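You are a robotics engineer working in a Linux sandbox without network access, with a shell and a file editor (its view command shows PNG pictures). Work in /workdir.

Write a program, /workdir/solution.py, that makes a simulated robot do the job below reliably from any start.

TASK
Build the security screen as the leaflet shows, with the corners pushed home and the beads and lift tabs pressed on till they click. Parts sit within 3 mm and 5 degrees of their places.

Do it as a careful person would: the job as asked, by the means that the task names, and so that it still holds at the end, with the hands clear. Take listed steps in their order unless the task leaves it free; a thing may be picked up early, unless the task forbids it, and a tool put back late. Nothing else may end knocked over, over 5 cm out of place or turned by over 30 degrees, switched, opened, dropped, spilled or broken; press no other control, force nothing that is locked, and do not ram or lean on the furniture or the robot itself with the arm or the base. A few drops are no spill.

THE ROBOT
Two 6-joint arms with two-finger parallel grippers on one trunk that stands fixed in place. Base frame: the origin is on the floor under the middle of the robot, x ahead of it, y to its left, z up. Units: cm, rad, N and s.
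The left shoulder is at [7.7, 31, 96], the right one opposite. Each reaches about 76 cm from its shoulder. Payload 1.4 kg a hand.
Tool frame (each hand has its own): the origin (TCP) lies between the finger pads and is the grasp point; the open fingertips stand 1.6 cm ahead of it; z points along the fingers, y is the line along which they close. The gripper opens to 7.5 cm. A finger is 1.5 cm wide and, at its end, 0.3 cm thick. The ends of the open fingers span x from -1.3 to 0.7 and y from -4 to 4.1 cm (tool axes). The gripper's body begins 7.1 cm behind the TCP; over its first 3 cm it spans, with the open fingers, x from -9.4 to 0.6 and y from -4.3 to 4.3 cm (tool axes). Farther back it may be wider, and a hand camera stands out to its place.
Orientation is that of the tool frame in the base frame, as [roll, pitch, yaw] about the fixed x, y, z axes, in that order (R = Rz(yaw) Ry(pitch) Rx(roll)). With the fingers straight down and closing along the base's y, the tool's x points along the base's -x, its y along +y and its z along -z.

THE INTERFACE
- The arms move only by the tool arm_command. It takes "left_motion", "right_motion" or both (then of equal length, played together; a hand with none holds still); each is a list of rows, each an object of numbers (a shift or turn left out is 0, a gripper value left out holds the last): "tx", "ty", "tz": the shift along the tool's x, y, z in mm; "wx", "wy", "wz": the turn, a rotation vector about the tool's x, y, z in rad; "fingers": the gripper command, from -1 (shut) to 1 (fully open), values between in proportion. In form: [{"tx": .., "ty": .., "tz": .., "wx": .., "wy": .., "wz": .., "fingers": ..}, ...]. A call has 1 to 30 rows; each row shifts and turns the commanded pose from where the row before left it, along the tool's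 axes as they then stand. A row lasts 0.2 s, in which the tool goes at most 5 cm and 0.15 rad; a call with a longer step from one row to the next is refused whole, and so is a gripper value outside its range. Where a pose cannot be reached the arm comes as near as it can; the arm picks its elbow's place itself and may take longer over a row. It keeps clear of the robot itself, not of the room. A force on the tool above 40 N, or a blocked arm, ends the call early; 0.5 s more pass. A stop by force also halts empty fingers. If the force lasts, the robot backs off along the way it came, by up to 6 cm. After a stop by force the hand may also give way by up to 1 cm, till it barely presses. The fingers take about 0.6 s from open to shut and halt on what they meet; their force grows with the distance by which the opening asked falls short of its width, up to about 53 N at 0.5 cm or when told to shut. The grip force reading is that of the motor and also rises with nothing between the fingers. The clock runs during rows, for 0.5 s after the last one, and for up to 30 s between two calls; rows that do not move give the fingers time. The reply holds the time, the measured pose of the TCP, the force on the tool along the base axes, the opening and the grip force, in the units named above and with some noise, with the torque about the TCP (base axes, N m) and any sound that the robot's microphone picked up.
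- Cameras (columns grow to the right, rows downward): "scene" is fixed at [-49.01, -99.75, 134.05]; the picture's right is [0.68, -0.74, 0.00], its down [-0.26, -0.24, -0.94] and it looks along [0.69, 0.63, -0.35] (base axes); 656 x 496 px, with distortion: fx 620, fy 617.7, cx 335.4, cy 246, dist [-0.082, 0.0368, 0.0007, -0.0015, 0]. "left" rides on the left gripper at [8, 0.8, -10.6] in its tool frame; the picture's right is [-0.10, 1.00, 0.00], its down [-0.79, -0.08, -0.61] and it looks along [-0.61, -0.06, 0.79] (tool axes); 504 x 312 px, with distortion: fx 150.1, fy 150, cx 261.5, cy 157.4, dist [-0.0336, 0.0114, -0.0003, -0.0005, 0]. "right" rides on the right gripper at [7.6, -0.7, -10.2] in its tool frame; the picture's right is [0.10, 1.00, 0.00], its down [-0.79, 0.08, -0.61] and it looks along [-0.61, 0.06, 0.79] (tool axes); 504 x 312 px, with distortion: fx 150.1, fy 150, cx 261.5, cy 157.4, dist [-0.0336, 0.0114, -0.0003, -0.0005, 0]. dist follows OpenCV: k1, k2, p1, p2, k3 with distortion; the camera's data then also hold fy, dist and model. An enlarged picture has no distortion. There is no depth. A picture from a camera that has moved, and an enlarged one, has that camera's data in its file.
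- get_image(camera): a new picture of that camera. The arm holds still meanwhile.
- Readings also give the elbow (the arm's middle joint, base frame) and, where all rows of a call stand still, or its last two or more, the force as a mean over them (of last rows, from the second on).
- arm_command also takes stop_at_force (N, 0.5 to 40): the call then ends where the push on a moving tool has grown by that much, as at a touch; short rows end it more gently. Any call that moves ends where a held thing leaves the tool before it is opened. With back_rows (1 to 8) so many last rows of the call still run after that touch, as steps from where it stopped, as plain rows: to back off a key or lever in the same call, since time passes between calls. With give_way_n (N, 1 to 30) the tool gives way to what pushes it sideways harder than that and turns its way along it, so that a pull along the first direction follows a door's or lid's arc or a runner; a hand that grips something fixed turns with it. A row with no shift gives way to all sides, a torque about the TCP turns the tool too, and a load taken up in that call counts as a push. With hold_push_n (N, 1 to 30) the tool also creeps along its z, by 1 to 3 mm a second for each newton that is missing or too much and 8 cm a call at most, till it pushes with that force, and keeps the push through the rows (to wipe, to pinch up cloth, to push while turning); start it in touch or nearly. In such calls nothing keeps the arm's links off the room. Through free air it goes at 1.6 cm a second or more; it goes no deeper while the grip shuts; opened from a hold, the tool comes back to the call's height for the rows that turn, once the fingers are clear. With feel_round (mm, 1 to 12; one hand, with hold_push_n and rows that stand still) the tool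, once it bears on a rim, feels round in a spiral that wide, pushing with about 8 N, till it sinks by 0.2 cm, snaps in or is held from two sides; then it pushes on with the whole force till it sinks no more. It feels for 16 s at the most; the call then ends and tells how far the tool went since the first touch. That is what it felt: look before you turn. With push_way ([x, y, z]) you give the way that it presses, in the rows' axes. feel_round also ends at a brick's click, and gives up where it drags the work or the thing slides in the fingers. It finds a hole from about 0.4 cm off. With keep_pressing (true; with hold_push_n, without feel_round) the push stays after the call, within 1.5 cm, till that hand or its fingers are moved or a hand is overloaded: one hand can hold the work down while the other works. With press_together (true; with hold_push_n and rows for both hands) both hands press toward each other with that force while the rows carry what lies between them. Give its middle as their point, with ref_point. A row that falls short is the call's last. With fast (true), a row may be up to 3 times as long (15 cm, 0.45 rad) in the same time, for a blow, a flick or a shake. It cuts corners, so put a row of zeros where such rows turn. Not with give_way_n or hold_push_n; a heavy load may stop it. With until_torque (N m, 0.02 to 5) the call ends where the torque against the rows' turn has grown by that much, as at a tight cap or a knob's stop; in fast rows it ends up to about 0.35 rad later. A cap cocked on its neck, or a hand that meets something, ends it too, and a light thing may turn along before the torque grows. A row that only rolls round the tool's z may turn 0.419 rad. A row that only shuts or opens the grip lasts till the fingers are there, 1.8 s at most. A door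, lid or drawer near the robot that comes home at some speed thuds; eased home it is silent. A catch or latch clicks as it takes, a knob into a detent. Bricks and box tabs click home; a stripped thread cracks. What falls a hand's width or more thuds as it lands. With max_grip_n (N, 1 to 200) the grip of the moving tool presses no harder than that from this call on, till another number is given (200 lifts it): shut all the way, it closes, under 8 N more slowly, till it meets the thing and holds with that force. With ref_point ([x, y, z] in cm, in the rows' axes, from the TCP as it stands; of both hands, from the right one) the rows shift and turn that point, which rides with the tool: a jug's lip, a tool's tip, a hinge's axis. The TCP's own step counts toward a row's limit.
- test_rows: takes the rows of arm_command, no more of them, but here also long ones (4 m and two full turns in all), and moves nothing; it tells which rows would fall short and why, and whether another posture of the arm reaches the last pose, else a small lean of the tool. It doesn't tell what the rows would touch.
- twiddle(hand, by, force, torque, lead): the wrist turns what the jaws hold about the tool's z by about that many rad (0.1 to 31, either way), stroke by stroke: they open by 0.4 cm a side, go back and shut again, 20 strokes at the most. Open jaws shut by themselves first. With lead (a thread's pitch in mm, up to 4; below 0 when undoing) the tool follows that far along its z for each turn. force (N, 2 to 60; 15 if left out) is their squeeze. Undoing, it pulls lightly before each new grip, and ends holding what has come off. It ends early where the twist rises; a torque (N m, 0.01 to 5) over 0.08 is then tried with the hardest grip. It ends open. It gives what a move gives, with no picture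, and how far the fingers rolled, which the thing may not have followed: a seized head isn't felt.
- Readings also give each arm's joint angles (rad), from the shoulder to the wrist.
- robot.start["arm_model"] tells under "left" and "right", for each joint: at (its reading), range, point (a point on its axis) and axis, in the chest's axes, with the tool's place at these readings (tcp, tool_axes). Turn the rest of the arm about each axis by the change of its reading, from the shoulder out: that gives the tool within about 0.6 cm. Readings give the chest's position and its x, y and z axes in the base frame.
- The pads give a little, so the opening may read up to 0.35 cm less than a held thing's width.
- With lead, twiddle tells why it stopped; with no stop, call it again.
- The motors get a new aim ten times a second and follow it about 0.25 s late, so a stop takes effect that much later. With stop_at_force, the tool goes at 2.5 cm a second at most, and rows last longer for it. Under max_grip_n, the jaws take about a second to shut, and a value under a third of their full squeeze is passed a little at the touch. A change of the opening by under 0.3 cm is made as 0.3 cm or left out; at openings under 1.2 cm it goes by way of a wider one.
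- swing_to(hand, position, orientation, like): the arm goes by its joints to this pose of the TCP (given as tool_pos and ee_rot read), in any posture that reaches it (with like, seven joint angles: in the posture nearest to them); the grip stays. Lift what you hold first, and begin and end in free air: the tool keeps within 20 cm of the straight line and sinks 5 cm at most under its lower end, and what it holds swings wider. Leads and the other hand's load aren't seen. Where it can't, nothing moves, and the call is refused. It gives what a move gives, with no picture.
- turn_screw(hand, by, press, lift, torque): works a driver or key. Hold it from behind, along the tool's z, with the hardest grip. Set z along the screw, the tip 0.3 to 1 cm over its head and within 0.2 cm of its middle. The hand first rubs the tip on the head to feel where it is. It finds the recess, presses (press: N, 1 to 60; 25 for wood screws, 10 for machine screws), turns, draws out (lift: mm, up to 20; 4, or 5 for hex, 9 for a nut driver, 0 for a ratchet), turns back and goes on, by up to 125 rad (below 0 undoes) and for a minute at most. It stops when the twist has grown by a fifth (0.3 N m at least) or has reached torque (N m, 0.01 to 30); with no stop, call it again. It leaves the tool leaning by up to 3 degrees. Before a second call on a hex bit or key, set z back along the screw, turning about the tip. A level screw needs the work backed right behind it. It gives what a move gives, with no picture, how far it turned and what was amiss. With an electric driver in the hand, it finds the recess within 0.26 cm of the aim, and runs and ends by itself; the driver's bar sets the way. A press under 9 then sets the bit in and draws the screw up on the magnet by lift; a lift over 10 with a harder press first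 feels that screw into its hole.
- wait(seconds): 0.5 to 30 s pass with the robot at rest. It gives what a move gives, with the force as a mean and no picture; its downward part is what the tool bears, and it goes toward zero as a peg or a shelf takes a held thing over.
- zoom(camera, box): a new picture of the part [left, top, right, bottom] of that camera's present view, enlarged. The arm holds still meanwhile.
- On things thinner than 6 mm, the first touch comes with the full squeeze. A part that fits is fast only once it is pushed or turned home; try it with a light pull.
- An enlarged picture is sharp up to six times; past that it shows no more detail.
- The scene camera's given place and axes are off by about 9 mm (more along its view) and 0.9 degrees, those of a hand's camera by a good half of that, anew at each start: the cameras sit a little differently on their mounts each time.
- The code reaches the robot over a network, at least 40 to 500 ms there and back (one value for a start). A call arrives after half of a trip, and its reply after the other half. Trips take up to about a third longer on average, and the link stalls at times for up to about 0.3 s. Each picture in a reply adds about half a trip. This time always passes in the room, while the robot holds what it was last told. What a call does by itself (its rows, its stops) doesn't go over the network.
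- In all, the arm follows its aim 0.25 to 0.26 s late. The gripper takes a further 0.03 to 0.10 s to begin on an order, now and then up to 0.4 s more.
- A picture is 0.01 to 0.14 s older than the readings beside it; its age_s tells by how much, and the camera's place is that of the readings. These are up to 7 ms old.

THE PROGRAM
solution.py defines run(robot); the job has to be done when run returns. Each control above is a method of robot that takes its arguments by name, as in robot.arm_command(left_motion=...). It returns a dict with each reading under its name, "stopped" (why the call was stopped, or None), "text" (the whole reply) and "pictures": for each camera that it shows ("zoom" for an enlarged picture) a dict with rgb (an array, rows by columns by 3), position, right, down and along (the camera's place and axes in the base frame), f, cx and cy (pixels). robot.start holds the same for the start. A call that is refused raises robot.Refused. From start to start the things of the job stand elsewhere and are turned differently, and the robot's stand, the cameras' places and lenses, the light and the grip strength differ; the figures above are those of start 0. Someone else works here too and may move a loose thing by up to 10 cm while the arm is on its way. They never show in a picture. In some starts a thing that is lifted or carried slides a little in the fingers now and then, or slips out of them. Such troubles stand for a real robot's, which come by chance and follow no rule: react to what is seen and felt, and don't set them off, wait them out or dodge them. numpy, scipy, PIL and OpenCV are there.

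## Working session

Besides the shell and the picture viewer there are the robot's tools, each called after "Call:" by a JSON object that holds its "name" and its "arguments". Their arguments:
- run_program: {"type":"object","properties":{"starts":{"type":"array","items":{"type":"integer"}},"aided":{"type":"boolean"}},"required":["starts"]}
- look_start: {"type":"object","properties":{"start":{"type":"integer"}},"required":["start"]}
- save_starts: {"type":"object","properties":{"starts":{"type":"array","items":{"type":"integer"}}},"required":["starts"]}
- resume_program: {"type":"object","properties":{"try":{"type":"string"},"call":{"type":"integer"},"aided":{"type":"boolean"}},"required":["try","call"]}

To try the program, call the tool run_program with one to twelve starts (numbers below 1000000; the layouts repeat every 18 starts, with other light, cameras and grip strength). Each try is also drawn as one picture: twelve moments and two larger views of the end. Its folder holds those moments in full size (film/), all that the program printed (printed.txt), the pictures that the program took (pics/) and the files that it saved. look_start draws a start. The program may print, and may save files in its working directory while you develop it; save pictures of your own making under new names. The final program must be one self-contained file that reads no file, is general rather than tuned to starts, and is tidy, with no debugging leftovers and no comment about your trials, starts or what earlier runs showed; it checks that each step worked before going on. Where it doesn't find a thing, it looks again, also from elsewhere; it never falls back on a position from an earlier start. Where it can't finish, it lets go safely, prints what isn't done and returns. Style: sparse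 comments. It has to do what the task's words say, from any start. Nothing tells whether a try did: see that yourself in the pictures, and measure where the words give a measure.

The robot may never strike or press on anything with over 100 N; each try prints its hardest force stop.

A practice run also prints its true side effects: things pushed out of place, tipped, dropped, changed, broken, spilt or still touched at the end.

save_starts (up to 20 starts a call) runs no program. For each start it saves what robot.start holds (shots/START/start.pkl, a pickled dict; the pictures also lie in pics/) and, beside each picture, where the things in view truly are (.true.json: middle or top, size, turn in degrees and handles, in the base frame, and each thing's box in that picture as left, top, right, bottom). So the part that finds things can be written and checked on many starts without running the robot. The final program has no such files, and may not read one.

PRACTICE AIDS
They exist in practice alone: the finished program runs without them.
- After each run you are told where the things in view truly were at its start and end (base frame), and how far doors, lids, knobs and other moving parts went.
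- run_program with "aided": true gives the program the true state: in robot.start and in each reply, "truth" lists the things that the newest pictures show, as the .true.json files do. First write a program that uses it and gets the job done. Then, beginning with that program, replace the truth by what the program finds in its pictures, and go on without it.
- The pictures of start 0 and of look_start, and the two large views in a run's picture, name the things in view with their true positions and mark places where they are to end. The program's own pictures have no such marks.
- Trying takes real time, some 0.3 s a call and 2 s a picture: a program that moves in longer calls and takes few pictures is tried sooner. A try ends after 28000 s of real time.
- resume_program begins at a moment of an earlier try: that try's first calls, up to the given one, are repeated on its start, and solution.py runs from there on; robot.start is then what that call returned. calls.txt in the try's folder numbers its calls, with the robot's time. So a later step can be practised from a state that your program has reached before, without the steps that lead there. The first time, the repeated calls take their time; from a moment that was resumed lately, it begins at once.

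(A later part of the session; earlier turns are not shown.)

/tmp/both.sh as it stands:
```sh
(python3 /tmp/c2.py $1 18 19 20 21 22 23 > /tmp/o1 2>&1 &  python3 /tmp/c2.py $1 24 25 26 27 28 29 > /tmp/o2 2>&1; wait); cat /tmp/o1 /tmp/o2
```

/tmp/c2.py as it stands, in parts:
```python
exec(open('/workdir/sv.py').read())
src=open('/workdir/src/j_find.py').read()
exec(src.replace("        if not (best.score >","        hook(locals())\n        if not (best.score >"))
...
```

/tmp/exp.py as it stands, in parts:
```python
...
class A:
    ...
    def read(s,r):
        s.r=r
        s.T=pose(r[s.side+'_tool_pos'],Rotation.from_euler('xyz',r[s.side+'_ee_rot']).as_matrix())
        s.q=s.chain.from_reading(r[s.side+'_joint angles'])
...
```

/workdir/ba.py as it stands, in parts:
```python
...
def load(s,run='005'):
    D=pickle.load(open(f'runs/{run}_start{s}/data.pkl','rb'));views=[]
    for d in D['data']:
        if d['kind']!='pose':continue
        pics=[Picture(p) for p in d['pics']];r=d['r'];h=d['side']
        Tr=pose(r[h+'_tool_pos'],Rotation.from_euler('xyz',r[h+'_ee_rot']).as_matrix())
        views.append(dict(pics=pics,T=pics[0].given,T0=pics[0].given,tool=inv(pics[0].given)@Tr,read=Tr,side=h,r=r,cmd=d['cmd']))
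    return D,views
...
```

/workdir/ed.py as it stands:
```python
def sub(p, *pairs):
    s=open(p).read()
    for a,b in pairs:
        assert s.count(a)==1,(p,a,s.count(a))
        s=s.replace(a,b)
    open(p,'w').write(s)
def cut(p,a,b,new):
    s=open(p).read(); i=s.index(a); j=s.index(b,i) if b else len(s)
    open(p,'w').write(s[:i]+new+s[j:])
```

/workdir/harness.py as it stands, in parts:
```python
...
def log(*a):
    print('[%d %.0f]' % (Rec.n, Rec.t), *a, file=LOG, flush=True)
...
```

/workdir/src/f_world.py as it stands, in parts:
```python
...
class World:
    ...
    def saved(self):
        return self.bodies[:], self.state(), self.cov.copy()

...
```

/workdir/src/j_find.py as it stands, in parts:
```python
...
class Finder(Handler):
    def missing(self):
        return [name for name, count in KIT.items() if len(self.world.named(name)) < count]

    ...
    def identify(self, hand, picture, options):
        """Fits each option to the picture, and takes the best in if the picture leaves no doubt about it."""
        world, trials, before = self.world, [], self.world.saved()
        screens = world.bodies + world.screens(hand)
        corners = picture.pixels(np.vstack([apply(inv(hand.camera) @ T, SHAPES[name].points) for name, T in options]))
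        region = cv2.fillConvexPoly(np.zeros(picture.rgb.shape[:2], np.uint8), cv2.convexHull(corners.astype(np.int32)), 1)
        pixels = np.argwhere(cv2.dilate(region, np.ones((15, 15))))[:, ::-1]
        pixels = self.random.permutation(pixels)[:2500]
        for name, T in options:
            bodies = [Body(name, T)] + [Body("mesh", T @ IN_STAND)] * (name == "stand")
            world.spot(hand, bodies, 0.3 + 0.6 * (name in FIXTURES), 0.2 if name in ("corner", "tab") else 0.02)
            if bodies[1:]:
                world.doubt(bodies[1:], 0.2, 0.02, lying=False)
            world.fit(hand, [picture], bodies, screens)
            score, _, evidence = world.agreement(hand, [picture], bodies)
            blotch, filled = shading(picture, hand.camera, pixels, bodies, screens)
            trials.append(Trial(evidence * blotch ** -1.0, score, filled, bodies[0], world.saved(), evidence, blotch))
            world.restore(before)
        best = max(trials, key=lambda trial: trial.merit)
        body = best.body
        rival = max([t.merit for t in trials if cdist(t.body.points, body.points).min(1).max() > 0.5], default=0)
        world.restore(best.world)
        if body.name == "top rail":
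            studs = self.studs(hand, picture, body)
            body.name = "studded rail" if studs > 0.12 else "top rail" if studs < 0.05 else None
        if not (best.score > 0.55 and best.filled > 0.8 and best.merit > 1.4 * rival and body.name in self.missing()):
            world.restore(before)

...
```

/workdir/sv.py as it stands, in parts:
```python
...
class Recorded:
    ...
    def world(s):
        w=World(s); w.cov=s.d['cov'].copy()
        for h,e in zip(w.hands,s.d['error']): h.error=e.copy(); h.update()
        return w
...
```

```bash
cd /workdir && python3 - <<'E'
exec(open('ed.py').read())
sub('src/j_find.py',("world, trials, before = self.world, [], self.world.saved()","world, trials, before, wanted = self.world, [], self.world.saved(), self.missing()"),("body.name in self.missing()):","body.name in wanted):"))
E
rm -rf /tmp/id; bash /tmp/both.sh -a | sed 's/np.float64//g'; cat > /tmp/c3.py <<'E'
import pickle,glob,numpy as np
rows=[r for f in glob.glob('/tmp/id/rows*') for r in pickle.load(open(f,'rb'))]
print('studs',np.sort([r[2] for r in rows if r[2] is not None and max(t[3] for t in r[3])>0.55]).round(2))
for key in ('tab','rail','bead','corner','stand'):
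  for p,q in ((1,0),(1,1),(1,2),(1,3),(0,1)):
    m=[];none=0
    for n,i,s,T in rows:
        T=[t for t in T]
        best=max(T,key=lambda t:t[2])
        if key not in (best[0] or 'rail') or best[3]<0.5 or best[4]<0.8: continue
        f=lambda t:max(t[5],0.1)**p/t[6]**q
        g=[f(t) for t in T if t[1] in('ok','NAME')]; b=[f(t) for t in T if t[1] not in('ok','NAME')]
        if not g: none+=1
        elif b: m.append(np.log(max(g)/max(b)))
    if m: print(key,p,q,len(m),'no good',none,np.percentile(m,[0,2,5,10,25,50,75]).round(2))
E
python3 /tmp/c3.py
```

```text
18 missing ['short bead'] done None pics 37 t 14 err 0.9 [('studded rail', (3.3))] [(39.8, -2.6, -89), (85.0, -9.6, 4)]
   view 6 tab [ 49.18 -12.92] WRONG n 16 score 0.71 fill 1.00 merit 28.6 rival 23.0 
   view 8 tab [ 55.47 -28.3 ] WRONG n 14 score 0.61 fill 0.96 merit 19.2 rival 16.8 
19 missing ['black bead'] done None pics 38 t 13 err 1.1 [('studded rail', (3.6))] [(40.4, 6.2, 89), (87.5, 13.2, -6)]
   view 0 tab [34.07  0.84] WRONG n 16 score 0.79 fill 1.00 merit 47.8 rival 45.8 
   view 7 tab [33.95  1.16] WRONG n 16 score 0.77 fill 1.00 merit 45.4 rival 44.9 
20 missing ['short bead'] done None pics 43 t 16 err 0.9 [('studded rail', (3.4))] [(35.2, 2.6, 91), (75.5, -2.9, 3)]
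21 missing [] done 12 pics 37 t 12 err 1.8 [('stand', (2.7)), ('mesh', (2.7)), ('studded rail', (4.3))] [(33.7, 5.6, 89), (78.6, -1.2, 5)]
   view 9 short bead [ 59.79 -22.16] FALSE n 3 score 0.77 fill 1.00 merit 34.7 rival 23.1 
22 missing ['black bead'] done None pics 33 t 12 err 1.3 [('mesh', (2.2)), ('short bead', (2.6)), ('studded rail', (4.0))] [(35.6, -0.2, 88), (83.0, -6.2, 6)]
23 missing [] done 12 pics 36 t 12 err 1.8 [('studded rail', (4.6))] [(33.6, 11.6, 89), (77.5, 13.6, 0)]
   view 8 tab [39.89  4.38] FALSE n 12 score 0.56 fill 0.97 merit 14.3 rival 12.0 
24 missing ['black bead'] done None pics 34 t 12 err 0.8 [('studded rail', (3.0)), ('short rail', (1.7))] [(35.3, -8.3, 89), (80.8, -14.4, -6)]
   view 6 stand [20.4  -3.51] FALSE n 1 score 0.57 fill 0.99 merit 1.3 rival 0.0 
   view 8 tab [35.1   5.02] WRONG n 16 score 0.56 fill 0.98 merit 16.8 rival 10.2 
   view 14 stand [20.46  2.81] FALSE n 1 score 0.52 fill 1.00 merit 5.3 rival 0.0 
25 missing [] done 13 pics 42 t 14 err 0.5 [('studded rail', (3.0))] [(39.9, 2.0, 90), (83.9, -7.7, 7)]
26 missing ['brown bead'] done None pics 38 t 14 err 1.3 [('studded rail', (3.3))] [(39.4, -8.6, 89), (83.5, 1.5, -10)]
   view 12 tab [ 43.12 -34.62] WRONG n 14 score 0.74 fill 0.98 merit 25.8 rival 25.5 
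   view 13 black bead [ 50.17 -13.94] FALSE n 3 score 0.53 fill 0.91 merit 25.5 rival 25.0 
27 missing ['short bead'] done None pics 47 t 16 err 1.7 [('studded rail', (3.0))] [(33.8, 12.2, 90), (79.4, 8.5, 1)]
   view 14 tab [ 30.54 -16.42] WRONG n 14 score 0.77 fill 1.00 merit 54.6 rival 51.8 
28 missing [] done 14 pics 41 t 17 err 1.2 [('stand', (1.9)), ('mesh', (1.9)), ('brown bead', (2.2)), ('black bead', (2.0)), ('studded rail', (3.3))] [(39.4, -3.3, -91), (83.8, -1.9, 3)]
   view 6 tab [ 31.3  -16.02] WRONG n 16 score 0.73 fill 0.97 merit 35.8 rival 35.0 
   view 14 tab [ 31.41 -16.77] WRONG n 14 score 0.76 fill 1.00 merit 55.2 rival 44.9 
   view 8 tab [ 32.79 -14.37] FALSE n 14 score 0.74 fill 1.00 merit 47.7 rival 36.6 
   view 9 stand [ 39.04 -36.57] FALSE n 2 score 0.66 fill 1.00 merit 38.1 rival 3.6 
   view 12 short rail [ 53.54 -10.69] FALSE n 8 score 0.62 fill 0.99 merit 12.5 rival 10.4 
   view 12 brown bead [ 47.31 -28.79] FALSE n 2 score 0.64 fill 0.98 merit 31.6 rival 1.5 
29 missing ['short bead', 'black bead'] done None pics 41 t 16 err 2.7 [('brown bead', (3.5)), ('top rail', (4.0)), ('corner', (3.5)), ('corner', (4.1)), ('studded rail', (3.8))] [(39.1, -1.3, 89), (86.0, -1.8, -4)]
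studs [-0.02 -0.01 -0.01 -0.01 -0.   -0.   -0.   -0.   -0.   -0.   -0.   -0.
 -0.   -0.   -0.   -0.   -0.   -0.   -0.   -0.   -0.   -0.   -0.    0.
  0.    0.    0.    0.    0.    0.    0.    0.    0.    0.01  0.01  0.01
  0.01  0.01  0.01  0.01  0.01  0.01  0.01  0.01  0.02  0.02  0.03  0.03
  0.03  0.04  0.35  0.44  0.45  0.45  0.45  0.47  0.51  0.51  0.53  0.53
  0.54  0.55  0.55  0.58  0.59  0.6   0.66  0.67  0.67  0.67  0.68  0.69
  0.69  0.7   0.7   0.7   0.7   0.7   0.75  0.76  0.78  0.83  0.83  0.87
  0.89  0.91  0.95  1.    1.    1.01]
tab 1 0 160 no good 4 [-0.66 -0.07  0.02  0.18  0.31  0.44  0.64]
tab 1 1 160 no good 4 [-0.8  -0.05  0.14  0.31  0.49  0.73  1.  ]
tab 1 2 160 no good 4 [-0.94 -0.05  0.13  0.38  0.64  1.    1.38]
tab 1 3 160 no good 4 [-1.07 -0.05  0.12  0.5   0.8   1.23  1.74]
tab 0 1 160 no good 4 [-0.14 -0.01  0.02  0.06  0.14  0.25  0.33]
rail 1 0 199 no good 0 [-0.26  0.15  0.19  0.22  0.34  0.54  1.12]
rail 1 1 199 no good 0 [-0.19  0.26  0.36  0.47  0.68  1.04  1.58]
rail 1 2 199 no good 0 [-0.11  0.31  0.49  0.69  1.01  1.42  2.15]
rail 1 3 199 no good 0 [-0.11  0.37  0.6   0.86  1.3   1.78  2.66]
rail 0 1 199 no good 0 [-0.16  0.01  0.06  0.1   0.17  0.28  0.47]
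bead 1 0 142 no good 2 [-0.01  0.02  0.09  0.13  0.19  0.27  0.43]
bead 1 1 142 no good 2 [-0.02  0.04  0.16  0.2   0.29  0.42  0.61]
bead 1 2 142 no good 2 [-0.02  0.06  0.19  0.26  0.38  0.56  0.84]
bead 1 3 142 no good 2 [-0.02  0.08  0.22  0.33  0.48  0.7   1.05]
bead 0 1 142 no good 2 [-0.01  0.01  0.03  0.04  0.09  0.14  0.22]
corner 1 0 18 no good 0 [1.69 1.83 2.03 2.15 2.41 4.35 4.79]
corner 1 1 18 no good 0 [2.3  2.37 2.49 2.68 2.94 4.98 5.34]
corner 1 2 18 no good 0 [2.91 2.92 2.95 3.16 3.46 5.5  5.89]
corner 1 3 18 no good 0 [3.38 3.43 3.5  3.65 3.96 5.95 6.43]
corner 0 1 18 no good 0 [0.3  0.34 0.41 0.43 0.47 0.56 0.67]
stand 1 0 6 no good 3 [1.34 1.44 1.59 1.84 2.36 2.72 4.13]
stand 1 1 6 no good 3 [1.98 2.05 2.16 2.35 2.77 3.2  4.75]
stand 1 2 6 no good 3 [2.61 2.66 2.74 2.87 3.17 3.68 5.27]
stand 1 3 6 no good 3 [3.24 3.27 3.31 3.38 3.58 4.17 5.71]
stand 0 1 6 no good 3 [0.41 0.41 0.41 0.41 0.42 0.48 0.61]
```

```bash
cd /workdir && wc -l src/*.py exp/*.py *.py && cat build.sh
```

```text
    79 src/a_math.py
    72 src/b_kin.py
   132 src/c_shapes.py
   176 src/d_edges.py
   200 src/e_hand.py
   238 src/f_world.py
   190 src/g_plan.py
    58 src/h_grips.py
   219 src/i_handle.py
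   167 src/j_find.py
   271 src/k_build.py
   194 src/l_mesh.py
    84 src/m_trim.py
    64 src/n_job.py
    32 exp/e1.py
    35 exp/e2.py
    25 exp/e3.py
    35 exp/e4.py
    22 exp/e5.py
    22 exp/e6.py
     7 exp/e7.py
     9 exp/e8.py
    22 exp/e9.py
    56 exp/lib.py
    35 exp/steps.py
    65 exp/trace.py
    63 ba.py
    34 dev.py
    25 dims.py
     9 ed.py
    28 exp_base.py
    43 fingfit.py
    83 harness.py
    26 kinfit.py
    36 mock.py
    12 montage.py
    11 plot.py
  2051 solution.py
    16 stiff.py
    32 sv.py
  4978 total
#!/bin/bash
# usage: build.sh [extra files...]   (no args: the final program)
cd /workdir && cat src/*.py "$@" > solution.py
```

```bash
cd /workdir && cat src/j_find.py
```

```text
# ---------------------------------------------------------------- finding things

KIT = {"studded rail": 1, "top rail": 1, "short rail": 2, "corner": 4, "short bead": 2, "black bead": 1,
       "brown bead": 1, "tab": 2, "fence": 1, "stand": 1, "mesh": 1, "leaflet": 1}
CELL, PLAN = 0.25, (272, 576)
CELLS = grid((16, 84, CELL), (-72, 72, CELL), TOP + 1).reshape(*PLAN, 3)
# Each paint's tone against the table's, how thin a patch of it may be (cells), and what it may be part of.
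PATCHES = [((0, 0, 0), 0, ()),
           ((0.82, 0.21, 0.13), 4, ("top rail", "short rail")),
           ((0.25, 0.17, 0.19), 4, ("corner",)),
           ((0.3, 0.46, -0.16), 3, ("fence", "stand", "brown bead")),
           ((-0.48, 0.16, 0.16), 3, ("short bead", "black bead")),
           ((-0.03, -0.2, 0.6), 3, ("tab",))]
TAB_LIES = [np.eye(4), pose((0, 1, 0.8), rot((PI / 2, 0, 0)))]
LONGER = {"short rail": [("top rail", -3.5), ("top rail", 3.5)], "short bead": [("black bead", -2.3), ("black bead", 2.3)]}
IN_STAND = pose((0, 0.1, 8.95), rot((PI / 2, 0, 0)))
# From where the left hand looks the table over: position, heading, tilt. The right hand mirrors them.
LOOKOUTS = [((30, 30, 96), 0, 0), ((38, 45, 96), 0.9, 0.1), ((52, 40, 99), 0.5, 0.55), ((47, 30, 96.5), 0, 0.25),
            ((45, 32, 96), -1.5, 0.1), ((48, 12, 99), -0.2, 0.5), ((38, 8, 96), -0.9, 0.1), ((30, 15, 96), -0.3, -0.05)]


def at_level(eye, points, level):
    """Where the lines of sight through those points cross that level."""
    return eye + (points - eye) * ((level - eye[2]) / (points[..., 2:] - eye[2]))


class Chart:
    """A picture redrawn as a plan of the table, with each cell's tone against that of the table round it."""

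    def __init__(self, picture, camera, screens):
        self.local = apply(inv(camera), CELLS)
        pixels = picture.pixels(self.local)
        seen = (self.local[..., 2] > 3) & picture.shows(pixels, 1) & (unit(camera[:3, 3] - CELLS)[..., 2] > 0.55)
        seen[seen] = trace(camera, picture.rays(pixels[seen]), screens)[0] > self.local[seen, 2]
        tones = picture.tones(picture.sample(pixels))
        green = seen & (tones[..., 1] < -0.1) & (tones[..., 2] > -0.45)
        table = np.median(tones[green], axis=0) if green.any() else NOMINAL[TABLE]
        for lightness in (0, 3, 3):
            weight = (seen * np.exp(-norm((tones - table) * [lightness, 12, 10]) ** 2) + 1e-6)[::4, ::4, None]
            means = cv2.GaussianBlur(np.dstack([tones[::4, ::4] * weight, weight]), (0, 0), 3)
            table = cv2.resize(means[..., :3] / means[..., 3:], PLAN[::-1])
        self.seen, self.tones = seen, tones - table

    def patches(self):
        """Each patch of one paint: what it may be, its cells in camera axes, and whether all of it is in view."""
        kinds = np.argmin([norm((self.tones - tone) * [0.35, 1, 1]) for tone, _, _ in PATCHES], axis=0) * self.seen
        rim = ndimage.binary_dilation(~self.seen)
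        for kind, (_, thin, names) in enumerate(PATCHES[1:], 1):
            labels = ndimage.label(ndimage.binary_opening(kinds == kind, np.ones((thin, thin))))[0]
            for label, part in enumerate(ndimage.find_objects(labels), 1):
                cells = labels[part] == label
                if 2.5 < cells.sum() * CELL ** 2 < 150:
                    yield names, self.local[part][cells], not rim[part][cells].any()

    def leaflet(self):
        """The pose that best puts paper inside the leaflet's lower edge and corners, and table outside them."""
        paper = np.where(self.seen, np.clip((self.tones[..., 1] - 0.13) * 15, -1, 1), 0)
        inner = np.vstack([grid((1, 2), (-20, 21, 2)), grid((0.5, 3, 0.25), (-20, 21, 40))])
        outer = np.vstack([grid((-2, -1), (-20, 21, 2)), grid((0, 2.5, 0.25), (-23.5, 24, 47))])
        places, best = grid((55, 80), (-30, 31), TOP), (0.5, None)
        for yaw in np.arange(-0.3, 0.31, 0.04):
            dots = places[:, None] + np.vstack([inner, outer]) @ rot(yaw * UP).T
            index = ((dots - CELLS[0, 0])[..., :2] / CELL).astype(int).clip(0, np.array(PLAN) - 1)
            scores = (paper[index[..., 0], index[..., 1]] * np.repeat([1, -1], len(inner))).mean(1)
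            if scores.max() > best[0]:
                best = scores.max(), pose(places[scores.argmax()], rot(yaw * UP))
        return best[1]


def guesses(names, patch, eye):
    """The ways in which the named things could lie so as to be seen as that patch."""
    found = []
    for name in names:
        for lie in TAB_LIES if name == "tab" else [np.eye(4)]:
            dots = apply(lie, SHAPES[name].dots)
            height = min(dots[:, 2].max(), HEIGHT + 2 * (name == "stand")) - 0.2
            cells = at_level(eye, patch[::3], TOP + height)[:, :2]
            centre = cells.mean(0)
            yaw = np.arctan2(*np.linalg.svd(cells - centre, full_matrices=False)[2][0, ::-1])
            face = grid((-11, 11.1, 0.4), (-2.8, 4.5, 0.4))
            face = face[SHAPES[name].gap(apply(inv(lie), [face + 0.1 * UP, face + 0.8 * UP])).min(0) < 0]
            for side in (-1, 0, 1) if name == "stand" else (0,):
                shown = face[face[:, 1] * side >= 0]
                poses = [flat(*centre, yaw + turn, TOP) @ pose(-shown.mean(0) * [1, 1, 0]) for turn in np.arange(24) * PI / 12]
                gaps = [cdist(apply(T, shown)[:, :2], cells) for T in poses]
                misses = np.array([np.sqrt(np.mean(gap.min(0) ** 2) + np.mean(gap.min(1) ** 2)) for gap in gaps])
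                best = (misses <= np.roll(misses, 1)) & (misses <= np.roll(misses, -1)) | (name == "tab")
                step, end = (3, 24) if name == "tab" else (1, 24 if name in RAILS + ("corner",) else 12)
                found += [(misses[i], name, poses[i] @ lie) for i in range(0, end, step) if best[i]]
    least = min(miss for miss, _, _ in found)
    found = [(name, T) for miss, name, T in found if miss < min(least + 0.2, 0.75)]
    return found + [(longer, T @ pose(end * X_AXIS)) for name, T in found for longer, end in LONGER.get(name, ())]


def shading(picture, camera, pixels, bodies, screens):
    """How uneven in tone the faces of the bodies and the table are, and what share of the first is not table."""
    rays = picture.rays(pixels)
    depth, first = trace(camera, rays, bodies + screens)
    tones, own = picture.tones(picture.rgb[pixels[:, 1], pixels[:, 0]]) * [1, 1.5, 1.5], first == 0
    if own.sum() < 20 or (first < 0).sum() < 20:
        return 1, 0
    hits = apply(inv(bodies[0].T) @ camera, rays[own] * (depth[own, None] - 0.02))
    faces = np.where(first < 0, 6, 7)
    faces[own] = bodies[0].shape.gap(hits[:, None] + 0.01 * np.vstack([np.eye(3), -np.eye(3)])).argmax(1)
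    spread = sum(norm(tones[faces == face] - np.median(tones[faces == face], axis=0)).sum() for face in set(faces))
    return spread / len(pixels), (norm((tones[own] - np.median(tones[first < 0], axis=0)) * [0.4, 1, 1]) > 0.17).mean()


Trial = namedtuple("Trial", "merit score filled body world evidence blotch")


class Finder(Handler):
    def missing(self):
        return [name for name, count in KIT.items() if len(self.world.named(name)) < count]

    def scan(self, hand):
        """Looks for things that are not known yet."""
        world = self.world
        world.look(hand)
        wide = world.pictures[0]
        chart = Chart(wide, hand.camera, world.screens(hand) + [ROBOT] + world.named("mesh", "leaflet"))
        if "leaflet" in self.missing() and (T := chart.leaflet()) is not None:
            self.identify(hand, wide, [("leaflet", T)])
        for names, local, whole in chart.patches():
            patch, eye = apply(hand.camera, local), hand.camera[:3, 3]
            owners = trace(hand.camera, local[::5] / local[::5, 2:], world.bodies, 0.5)[1]
            wanted = {name.replace("studded", "top") for name in self.missing()} & set(names)
            whole &= bool(world.named("mesh")) or "short bead" not in names
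            if wanted and whole and (owners < 0).mean() > 0.6 and (options := guesses(names, patch, eye)):
                self.identify(hand, world.shoot(hand, np.vstack([patch, around(patch.mean(0), 6)]), 4), options)

    def identify(self, hand, picture, options):
        """Fits each option to the picture, and takes the best in if the picture leaves no doubt about it."""
        world, trials, before, wanted = self.world, [], self.world.saved(), self.missing()
        screens = world.bodies + world.screens(hand)
        corners = picture.pixels(np.vstack([apply(inv(hand.camera) @ T, SHAPES[name].points) for name, T in options]))
        region = cv2.fillConvexPoly(np.zeros(picture.rgb.shape[:2], np.uint8), cv2.convexHull(corners.astype(np.int32)), 1)
        pixels = np.argwhere(cv2.dilate(region, np.ones((15, 15))))[:, ::-1]
        pixels = self.random.permutation(pixels)[:2500]
        for name, T in options:
            bodies = [Body(name, T)] + [Body("mesh", T @ IN_STAND)] * (name == "stand")
            world.spot(hand, bodies, 0.3 + 0.6 * (name in FIXTURES), 0.2 if name in ("corner", "tab") else 0.02)
            if bodies[1:]:
                world.doubt(bodies[1:], 0.2, 0.02, lying=False)
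            world.fit(hand, [picture], bodies, screens)
            score, _, evidence = world.agreement(hand, [picture], bodies)
            blotch, filled = shading(picture, hand.camera, pixels, bodies, screens)
            trials.append(Trial(evidence * blotch ** -1.0, score, filled, bodies[0], world.saved(), evidence, blotch))
            world.restore(before)
        best = max(trials, key=lambda trial: trial.merit)
        body = best.body
        rival = max([t.merit for t in trials if cdist(t.body.points, body.points).min(1).max() > 0.5], default=0)
        world.restore(best.world)
        if body.name == "top rail":
            studs = self.studs(hand, picture, body)
            body.name = "studded rail" if studs > 0.12 else "top rail" if studs < 0.05 else None
        if not (best.score > 0.55 and best.filled > 0.8 and best.merit > 1.4 * rival and body.name in wanted):
            world.restore(before)

    def studs(self, hand, picture, rail):
        """How much more the top of a long rail is spotted where the studs would be than elsewhere."""
        spots = grid((-9, 10, 3), (0, 1), HEIGHT + 0.1)[:, None] + grid((-0.6, 0.61, 0.1), (-0.4, 0.41, 0.1))
        light = picture.tones(picture.sample(picture.pixels(apply(inv(hand.camera) @ rail.T, spots))))[..., 0]
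        spotted = np.ptp(light.reshape(7, 13, 9), axis=1).max(1)
        return spotted[[1, 5]].mean() - np.median(spotted)
```

```bash
cd /workdir && cat src/f_world.py
```

```text
# ---------------------------------------------------------------- what is known about the bench

def resting(body, T, level=TOP):
    """The pose in which a body let go at T comes to lie at that level."""
    axis = np.argmax(abs(T[2, :3]))
    up = T[:3, axis] * np.sign(T[2, axis])
    R = rot(unit(np.cross(up, UP)) * np.arccos(min(up[2], 1))) @ T[:3, :3]
    position = apply(T, body.shape.middle) - R @ body.shape.middle
    return pose((*position[:2], level - (body.shape.points @ R[2]).min()), R)


class World:
    """One Gaussian estimate of both arms' errors and of every body's pose, corrected by each picture."""

    def __init__(self, robot):
        self.robot = robot
        self.hands = self.left, self.right = Hand(robot, "left"), Hand(robot, "right")
        size = len(ARM_SPREAD)
        self.left.slot, self.right.slot = slice(0, size), slice(size, 2 * size)
        self.cov = np.diag(np.tile(ARM_SPREAD, 2) ** 2)
        self.bodies = []
        self.pictures = []
        self.leads = []

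    def other(self, hand):
        return self.right if hand is self.left else self.left

    def named(self, *names):
        return [b for b in self.bodies if b.name in names]

    def add(self, body):
        taken = {b.slot.start for b in self.bodies}
        start = next(index for index in itertools.count(self.right.slot.stop, 6) if index not in taken)
        body.slot = slice(start, start + 6)
        self.cov = np.pad(self.cov, (0, max(0, start + 6 - len(self.cov))))
        self.place(body, body.T)
        self.bodies.append(body)
        return body

    def spot(self, hand, bodies, shift, turn):
        """Adds bodies that were placed by way of that hand's camera, and so share its errors."""
        for body in bodies:
            self.add(body)
        ray = bodies[0].T[:3, 3] - hand.camera[:3, 3]
        twist, link = np.diag([0, 0, 0, 0, 0, 1.0]), np.eye(len(self.cov))
        twist[:3] = (np.eye(3) - np.outer(ray, UP) / ray[2]) @ np.c_[np.eye(3), np.cross(np.eye(3), ray).T]
        twist = twist @ hand.sensitivity()[1]
        for body in bodies:
            link[body.slot, hand.slot] = np.kron(np.eye(2), body.T[:3, :3].T) @ twist
        self.cov = link @ self.cov @ link.T
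        self.doubt(bodies, shift, turn)

    def forget(self, body):
        self.bodies.remove(body)
        self.leads.append(body.middle)

    def doubt(self, bodies, shift, turn, lying=True):
        """Allows for the bodies having moved as one. Lying bodies can only slide and spin."""
        spread = np.diag([shift, shift, 0, 0, 0, turn] if lying else [shift] * 3 + [turn] * 3)
        centre = bodies[0].parent.T[:3, 3] if bodies[0].parent else np.mean([b.middle for b in bodies], axis=0)
        effect = np.zeros((len(self.cov), 6))
        for body in bodies:
            lever = np.eye(6)
            lever[:3, 3:] = np.cross(np.eye(3), body.T[:3, 3] - centre).T
            effect[body.slot] = np.kron(np.eye(2), body.T[:3, :3].T) @ lever @ spread
        self.cov += effect @ effect.T

    def loosen(self, bodies, shift, turn):
        """Allows for loosely joined bodies having moved, together and each for itself."""
        for some in [bodies] + [[body] for body in bodies]:
            self.doubt(some, shift, turn)

    def tie(self, bodies, measure, wanted, spread):
        """Takes in that a measure of those bodies' poses has the wanted values, within that spread."""
        value = measure()
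        J = np.zeros((len(value), len(self.cov)))
        for body in bodies:
            kept = body.rel
            for index, step in enumerate(1e-4 * np.eye(6), body.slot.start):
                body.rel = kept @ nudged(np.eye(4), step)
                J[:, index] = (measure() - value) / 1e-4
            body.rel = kept
        gain = self.cov @ J.T @ np.linalg.inv(J @ self.cov @ J.T + np.diag(spread) ** 2)
        self.cov -= gain @ J @ self.cov
        self.correct(self.state(), gain @ (wanted - value))

    def state(self):
        return [h.error.copy() for h in self.hands], [b.rel for b in self.bodies]

    def correct(self, state, step):
        for hand, error in zip(self.hands, state[0]):
            hand.error = error + step[hand.slot]
            hand.update()
        for body, place in zip(self.bodies, state[1]):
            body.rel = place @ nudged(np.eye(4), step[body.slot])

    def saved(self):
        return self.bodies[:], self.state(), self.cov.copy()

    def restore(self, saved):
        self.bodies, self.cov = saved[0][:], saved[2].copy()
        self.correct(saved[1], np.zeros(len(self.cov)))

    def place(self, body, T, parent=None):
        body.rel, body.parent = T if parent is None else inv(parent.T) @ T, parent
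        self.cov[body.slot], self.cov[:, body.slot] = 0, 0

    def hold(self, hand, body):
        hand.held = body
        for member in body.group:
            self.place(member, member.T, hand)
        self.loosen(body.group, 0.09, 0.015)

    def let_go(self, hand, level=TOP):
        body, hand.held = hand.held, None
        for member in body.group:
            self.place(member, resting(member, member.T, level))
        self.loosen(body.group, 0.15, 0.02)
        body.riders = []

    def screens(self, hand):
        other = self.other(hand)
        return hand.covers + other.covers + [hand.palm, other.palm, other.boom]

    def shoot(self, hand, points=None, most=3.6):
        """A picture from the hand's camera, enlarged to show those points."""
        lens = self.robot.start["pictures"][hand.side]
        size = np.array(lens["rgb"].shape[1::-1], float)
        low, high = np.zeros(2), size
        if points is not None:
            local = apply(inv(hand.camera), points)
            xy = local[:, :2] / np.maximum(local[:, 2:], 1)
            square = np.minimum((xy ** 2).sum(1, keepdims=True), 3)
            bent = xy * (1 + lens["dist"][0] * square + lens["dist"][1] * square ** 2)
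            pixels = np.clip(bent * lens["f"] + [lens["cx"], lens["cy"]], 0, size)
            span = size * np.clip(((np.ptp(pixels, axis=0) + 24) / size).max(), 1 / most, 1)
            low = np.clip((pixels.min(0) + pixels.max(0) - span) / 2, 0, size - span)
            high = low + span
        return self.zoom(hand, np.r_[low, high])

    def zoom(self, hand, corners):
        reply = self.robot.zoom(camera=hand.side, box=[int(round(v)) for v in corners])
        return Picture(reply["pictures"]["zoom"])

    def look(self, hand, *subjects, wide=True):
        self.pictures = [self.shoot(hand, points) for points in [None] * wide + list(subjects)]
        if self.bodies:
            self.fit(hand, self.pictures)

    def age(self):
        """The arms' unexplained slack fades as they move."""
        for hand in self.hands:
            keep = np.exp(-norm(hand.q - hand.looked_from) / 0.5)
            index = np.arange(len(self.cov))[hand.slot][SLACK]
            self.cov[index] *= keep
            self.cov[:, index] *= keep
            self.cov[index, index] += (1.02 - keep ** 2) * ARM_SPREAD[SLACK] ** 2
            hand.error[SLACK] *= keep
            hand.looked_from = hand.q
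            hand.update()

    def jacobian(self, hand, matches, sensitivity):
        J = np.zeros((len(matches.point), len(self.cov)))
        J[:, hand.slot] = -matches.twist_gain(hand.camera) @ sensitivity[hand][1]
        for index in np.unique(matches.owner):
            body, rows = matches.bodies[index], matches.owner == index
            if body.slot:
                J[rows, body.slot] = matches.twist_gain(body.T)[rows] @ np.kron(np.eye(2), body.T[:3, :3])
            if body.parent:
                J[rows, body.parent.slot] += matches.twist_gain(body.parent.T)[rows] @ sensitivity[body.parent][0]
        return J

    def fit(self, hand, pictures, bodies=None, screens=None):
        self.age()
        bodies = self.bodies if bodies is None else bodies
        screens = self.screens(hand) if screens is None else screens
        state = self.state()
        sensitivity = {h: h.sensitivity() for h in self.hands if h is hand or h.held}
        step, identity = np.zeros(len(self.cov)), np.eye(len(self.cov))
        for stage in ((1.3, 1.0, 0.8, 0.6), (0.45, 0.33, 0.25, 0.18), (0.12, 0.06, 0, 0)):
            found = []
            for picture in pictures:
                matches = Matches(picture, hand.camera, bodies, screens).project(hand.camera)
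                J = self.jacobian(hand, matches, sensitivity)
                spread = np.clip(np.sqrt(np.abs((J @ self.cov * J).sum(1))), 2, 25)
                found.append((matches.search(int(min(2.2 * stage[0] * spread.max(initial=0), 45)) + 4), J, spread))
            for share in stage:
                H, g = np.zeros_like(self.cov), np.zeros(len(self.cov))
                for matches, J, spread in found:
                    blur = np.maximum(matches.project(hand.camera).floor, share * spread)
                    off, support = matches.residuals(blur)
                    weight = support * matches.weight / blur ** 2 * (2 if share else 1)
                    H += J.T @ (J * weight[:, None])
                    g += J.T @ (weight * off)
                step = self.cov @ np.linalg.solve(identity + H @ self.cov, g + H @ step)
                self.correct(state, step)
        cov = np.linalg.solve(identity + self.cov @ H, self.cov)
        self.cov = (cov + cov.T) / 2

    def agreement(self, hand, pictures, bodies):
        """How far (0 to 1) the pictures bear out the bodies' edges in the worst direction, how much edge they
        should show, and the weight of the evidence."""
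        screens = [b for b in self.bodies if b not in bodies] + self.screens(hand)
        seen, borne, amount, evidence = np.zeros((3, 3)), np.zeros((3, 3)), 0.0, 0.0
        centre = pose(np.mean([b.middle for b in bodies], axis=0))
        size = max(norm(b.points - centre[:3, 3]).max() for b in bodies)
        for picture in pictures:
            matches = Matches(picture, hand.camera, bodies, screens).search(5).project(hand.camera)
            support = matches.residuals(matches.floor)[1]
            J = matches.twist_gain(centre)[:, [0, 1, 5]] / norm(matches.gain)[:, None] * [1, 1, 2 / size]
            weight = matches.weight * (matches.outline | (support > 0.5))
            seen += J.T @ (J * weight[:, None])
            borne += J.T @ (J * (weight * support)[:, None])
            amount += weight.sum()
            evidence += matches.weight @ (support - 0.15 - 0.25 * matches.outline)
        mean = np.trace(borne) / (np.trace(seen) + 1e-6)
        worst = np.linalg.eigvals(np.linalg.solve(seen + 0.5 * np.eye(3), borne + 0.5 * mean * np.eye(3))).real.min()
        return worst, amount, evidence

    def refit(self, hand, bodies, spread, lying):
        """Fits the last pictures again with more freedom for those bodies, and keeps the better result."""
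        saved, before = self.saved(), self.agreement(hand, self.pictures, bodies)[2]
        self.doubt(bodies, spread, spread / 6, lying)
        self.fit(hand, self.pictures)
        if self.agreement(hand, self.pictures, bodies)[2] < before:
            self.restore(saved)

    def calibrate_camera(self, hand):
        """Finds the camera's place on the hand from the outline of the fingers."""
        for width, most in ((3.0, 1.0), (3.0, 2.0), (5.0, 3.6), (OPEN, 3.6)):
            if abs(hand.width - width) > 0.3:
                hand.set_width(width)
            fingers = [Body("finger", cover.rel, FINGERS[s], hand) for s, cover in zip((-1, 1), hand.covers)]
            cuff = Body("cuff", np.eye(4), Shape(box((-10, 1), (-8, 8), (-9, -3.2), False)), hand)
            self.pictures = [self.shoot(hand, apply(hand.T, [(0, 0, 0)]), most)]
            self.fit(hand, self.pictures, fingers, [cuff])
```

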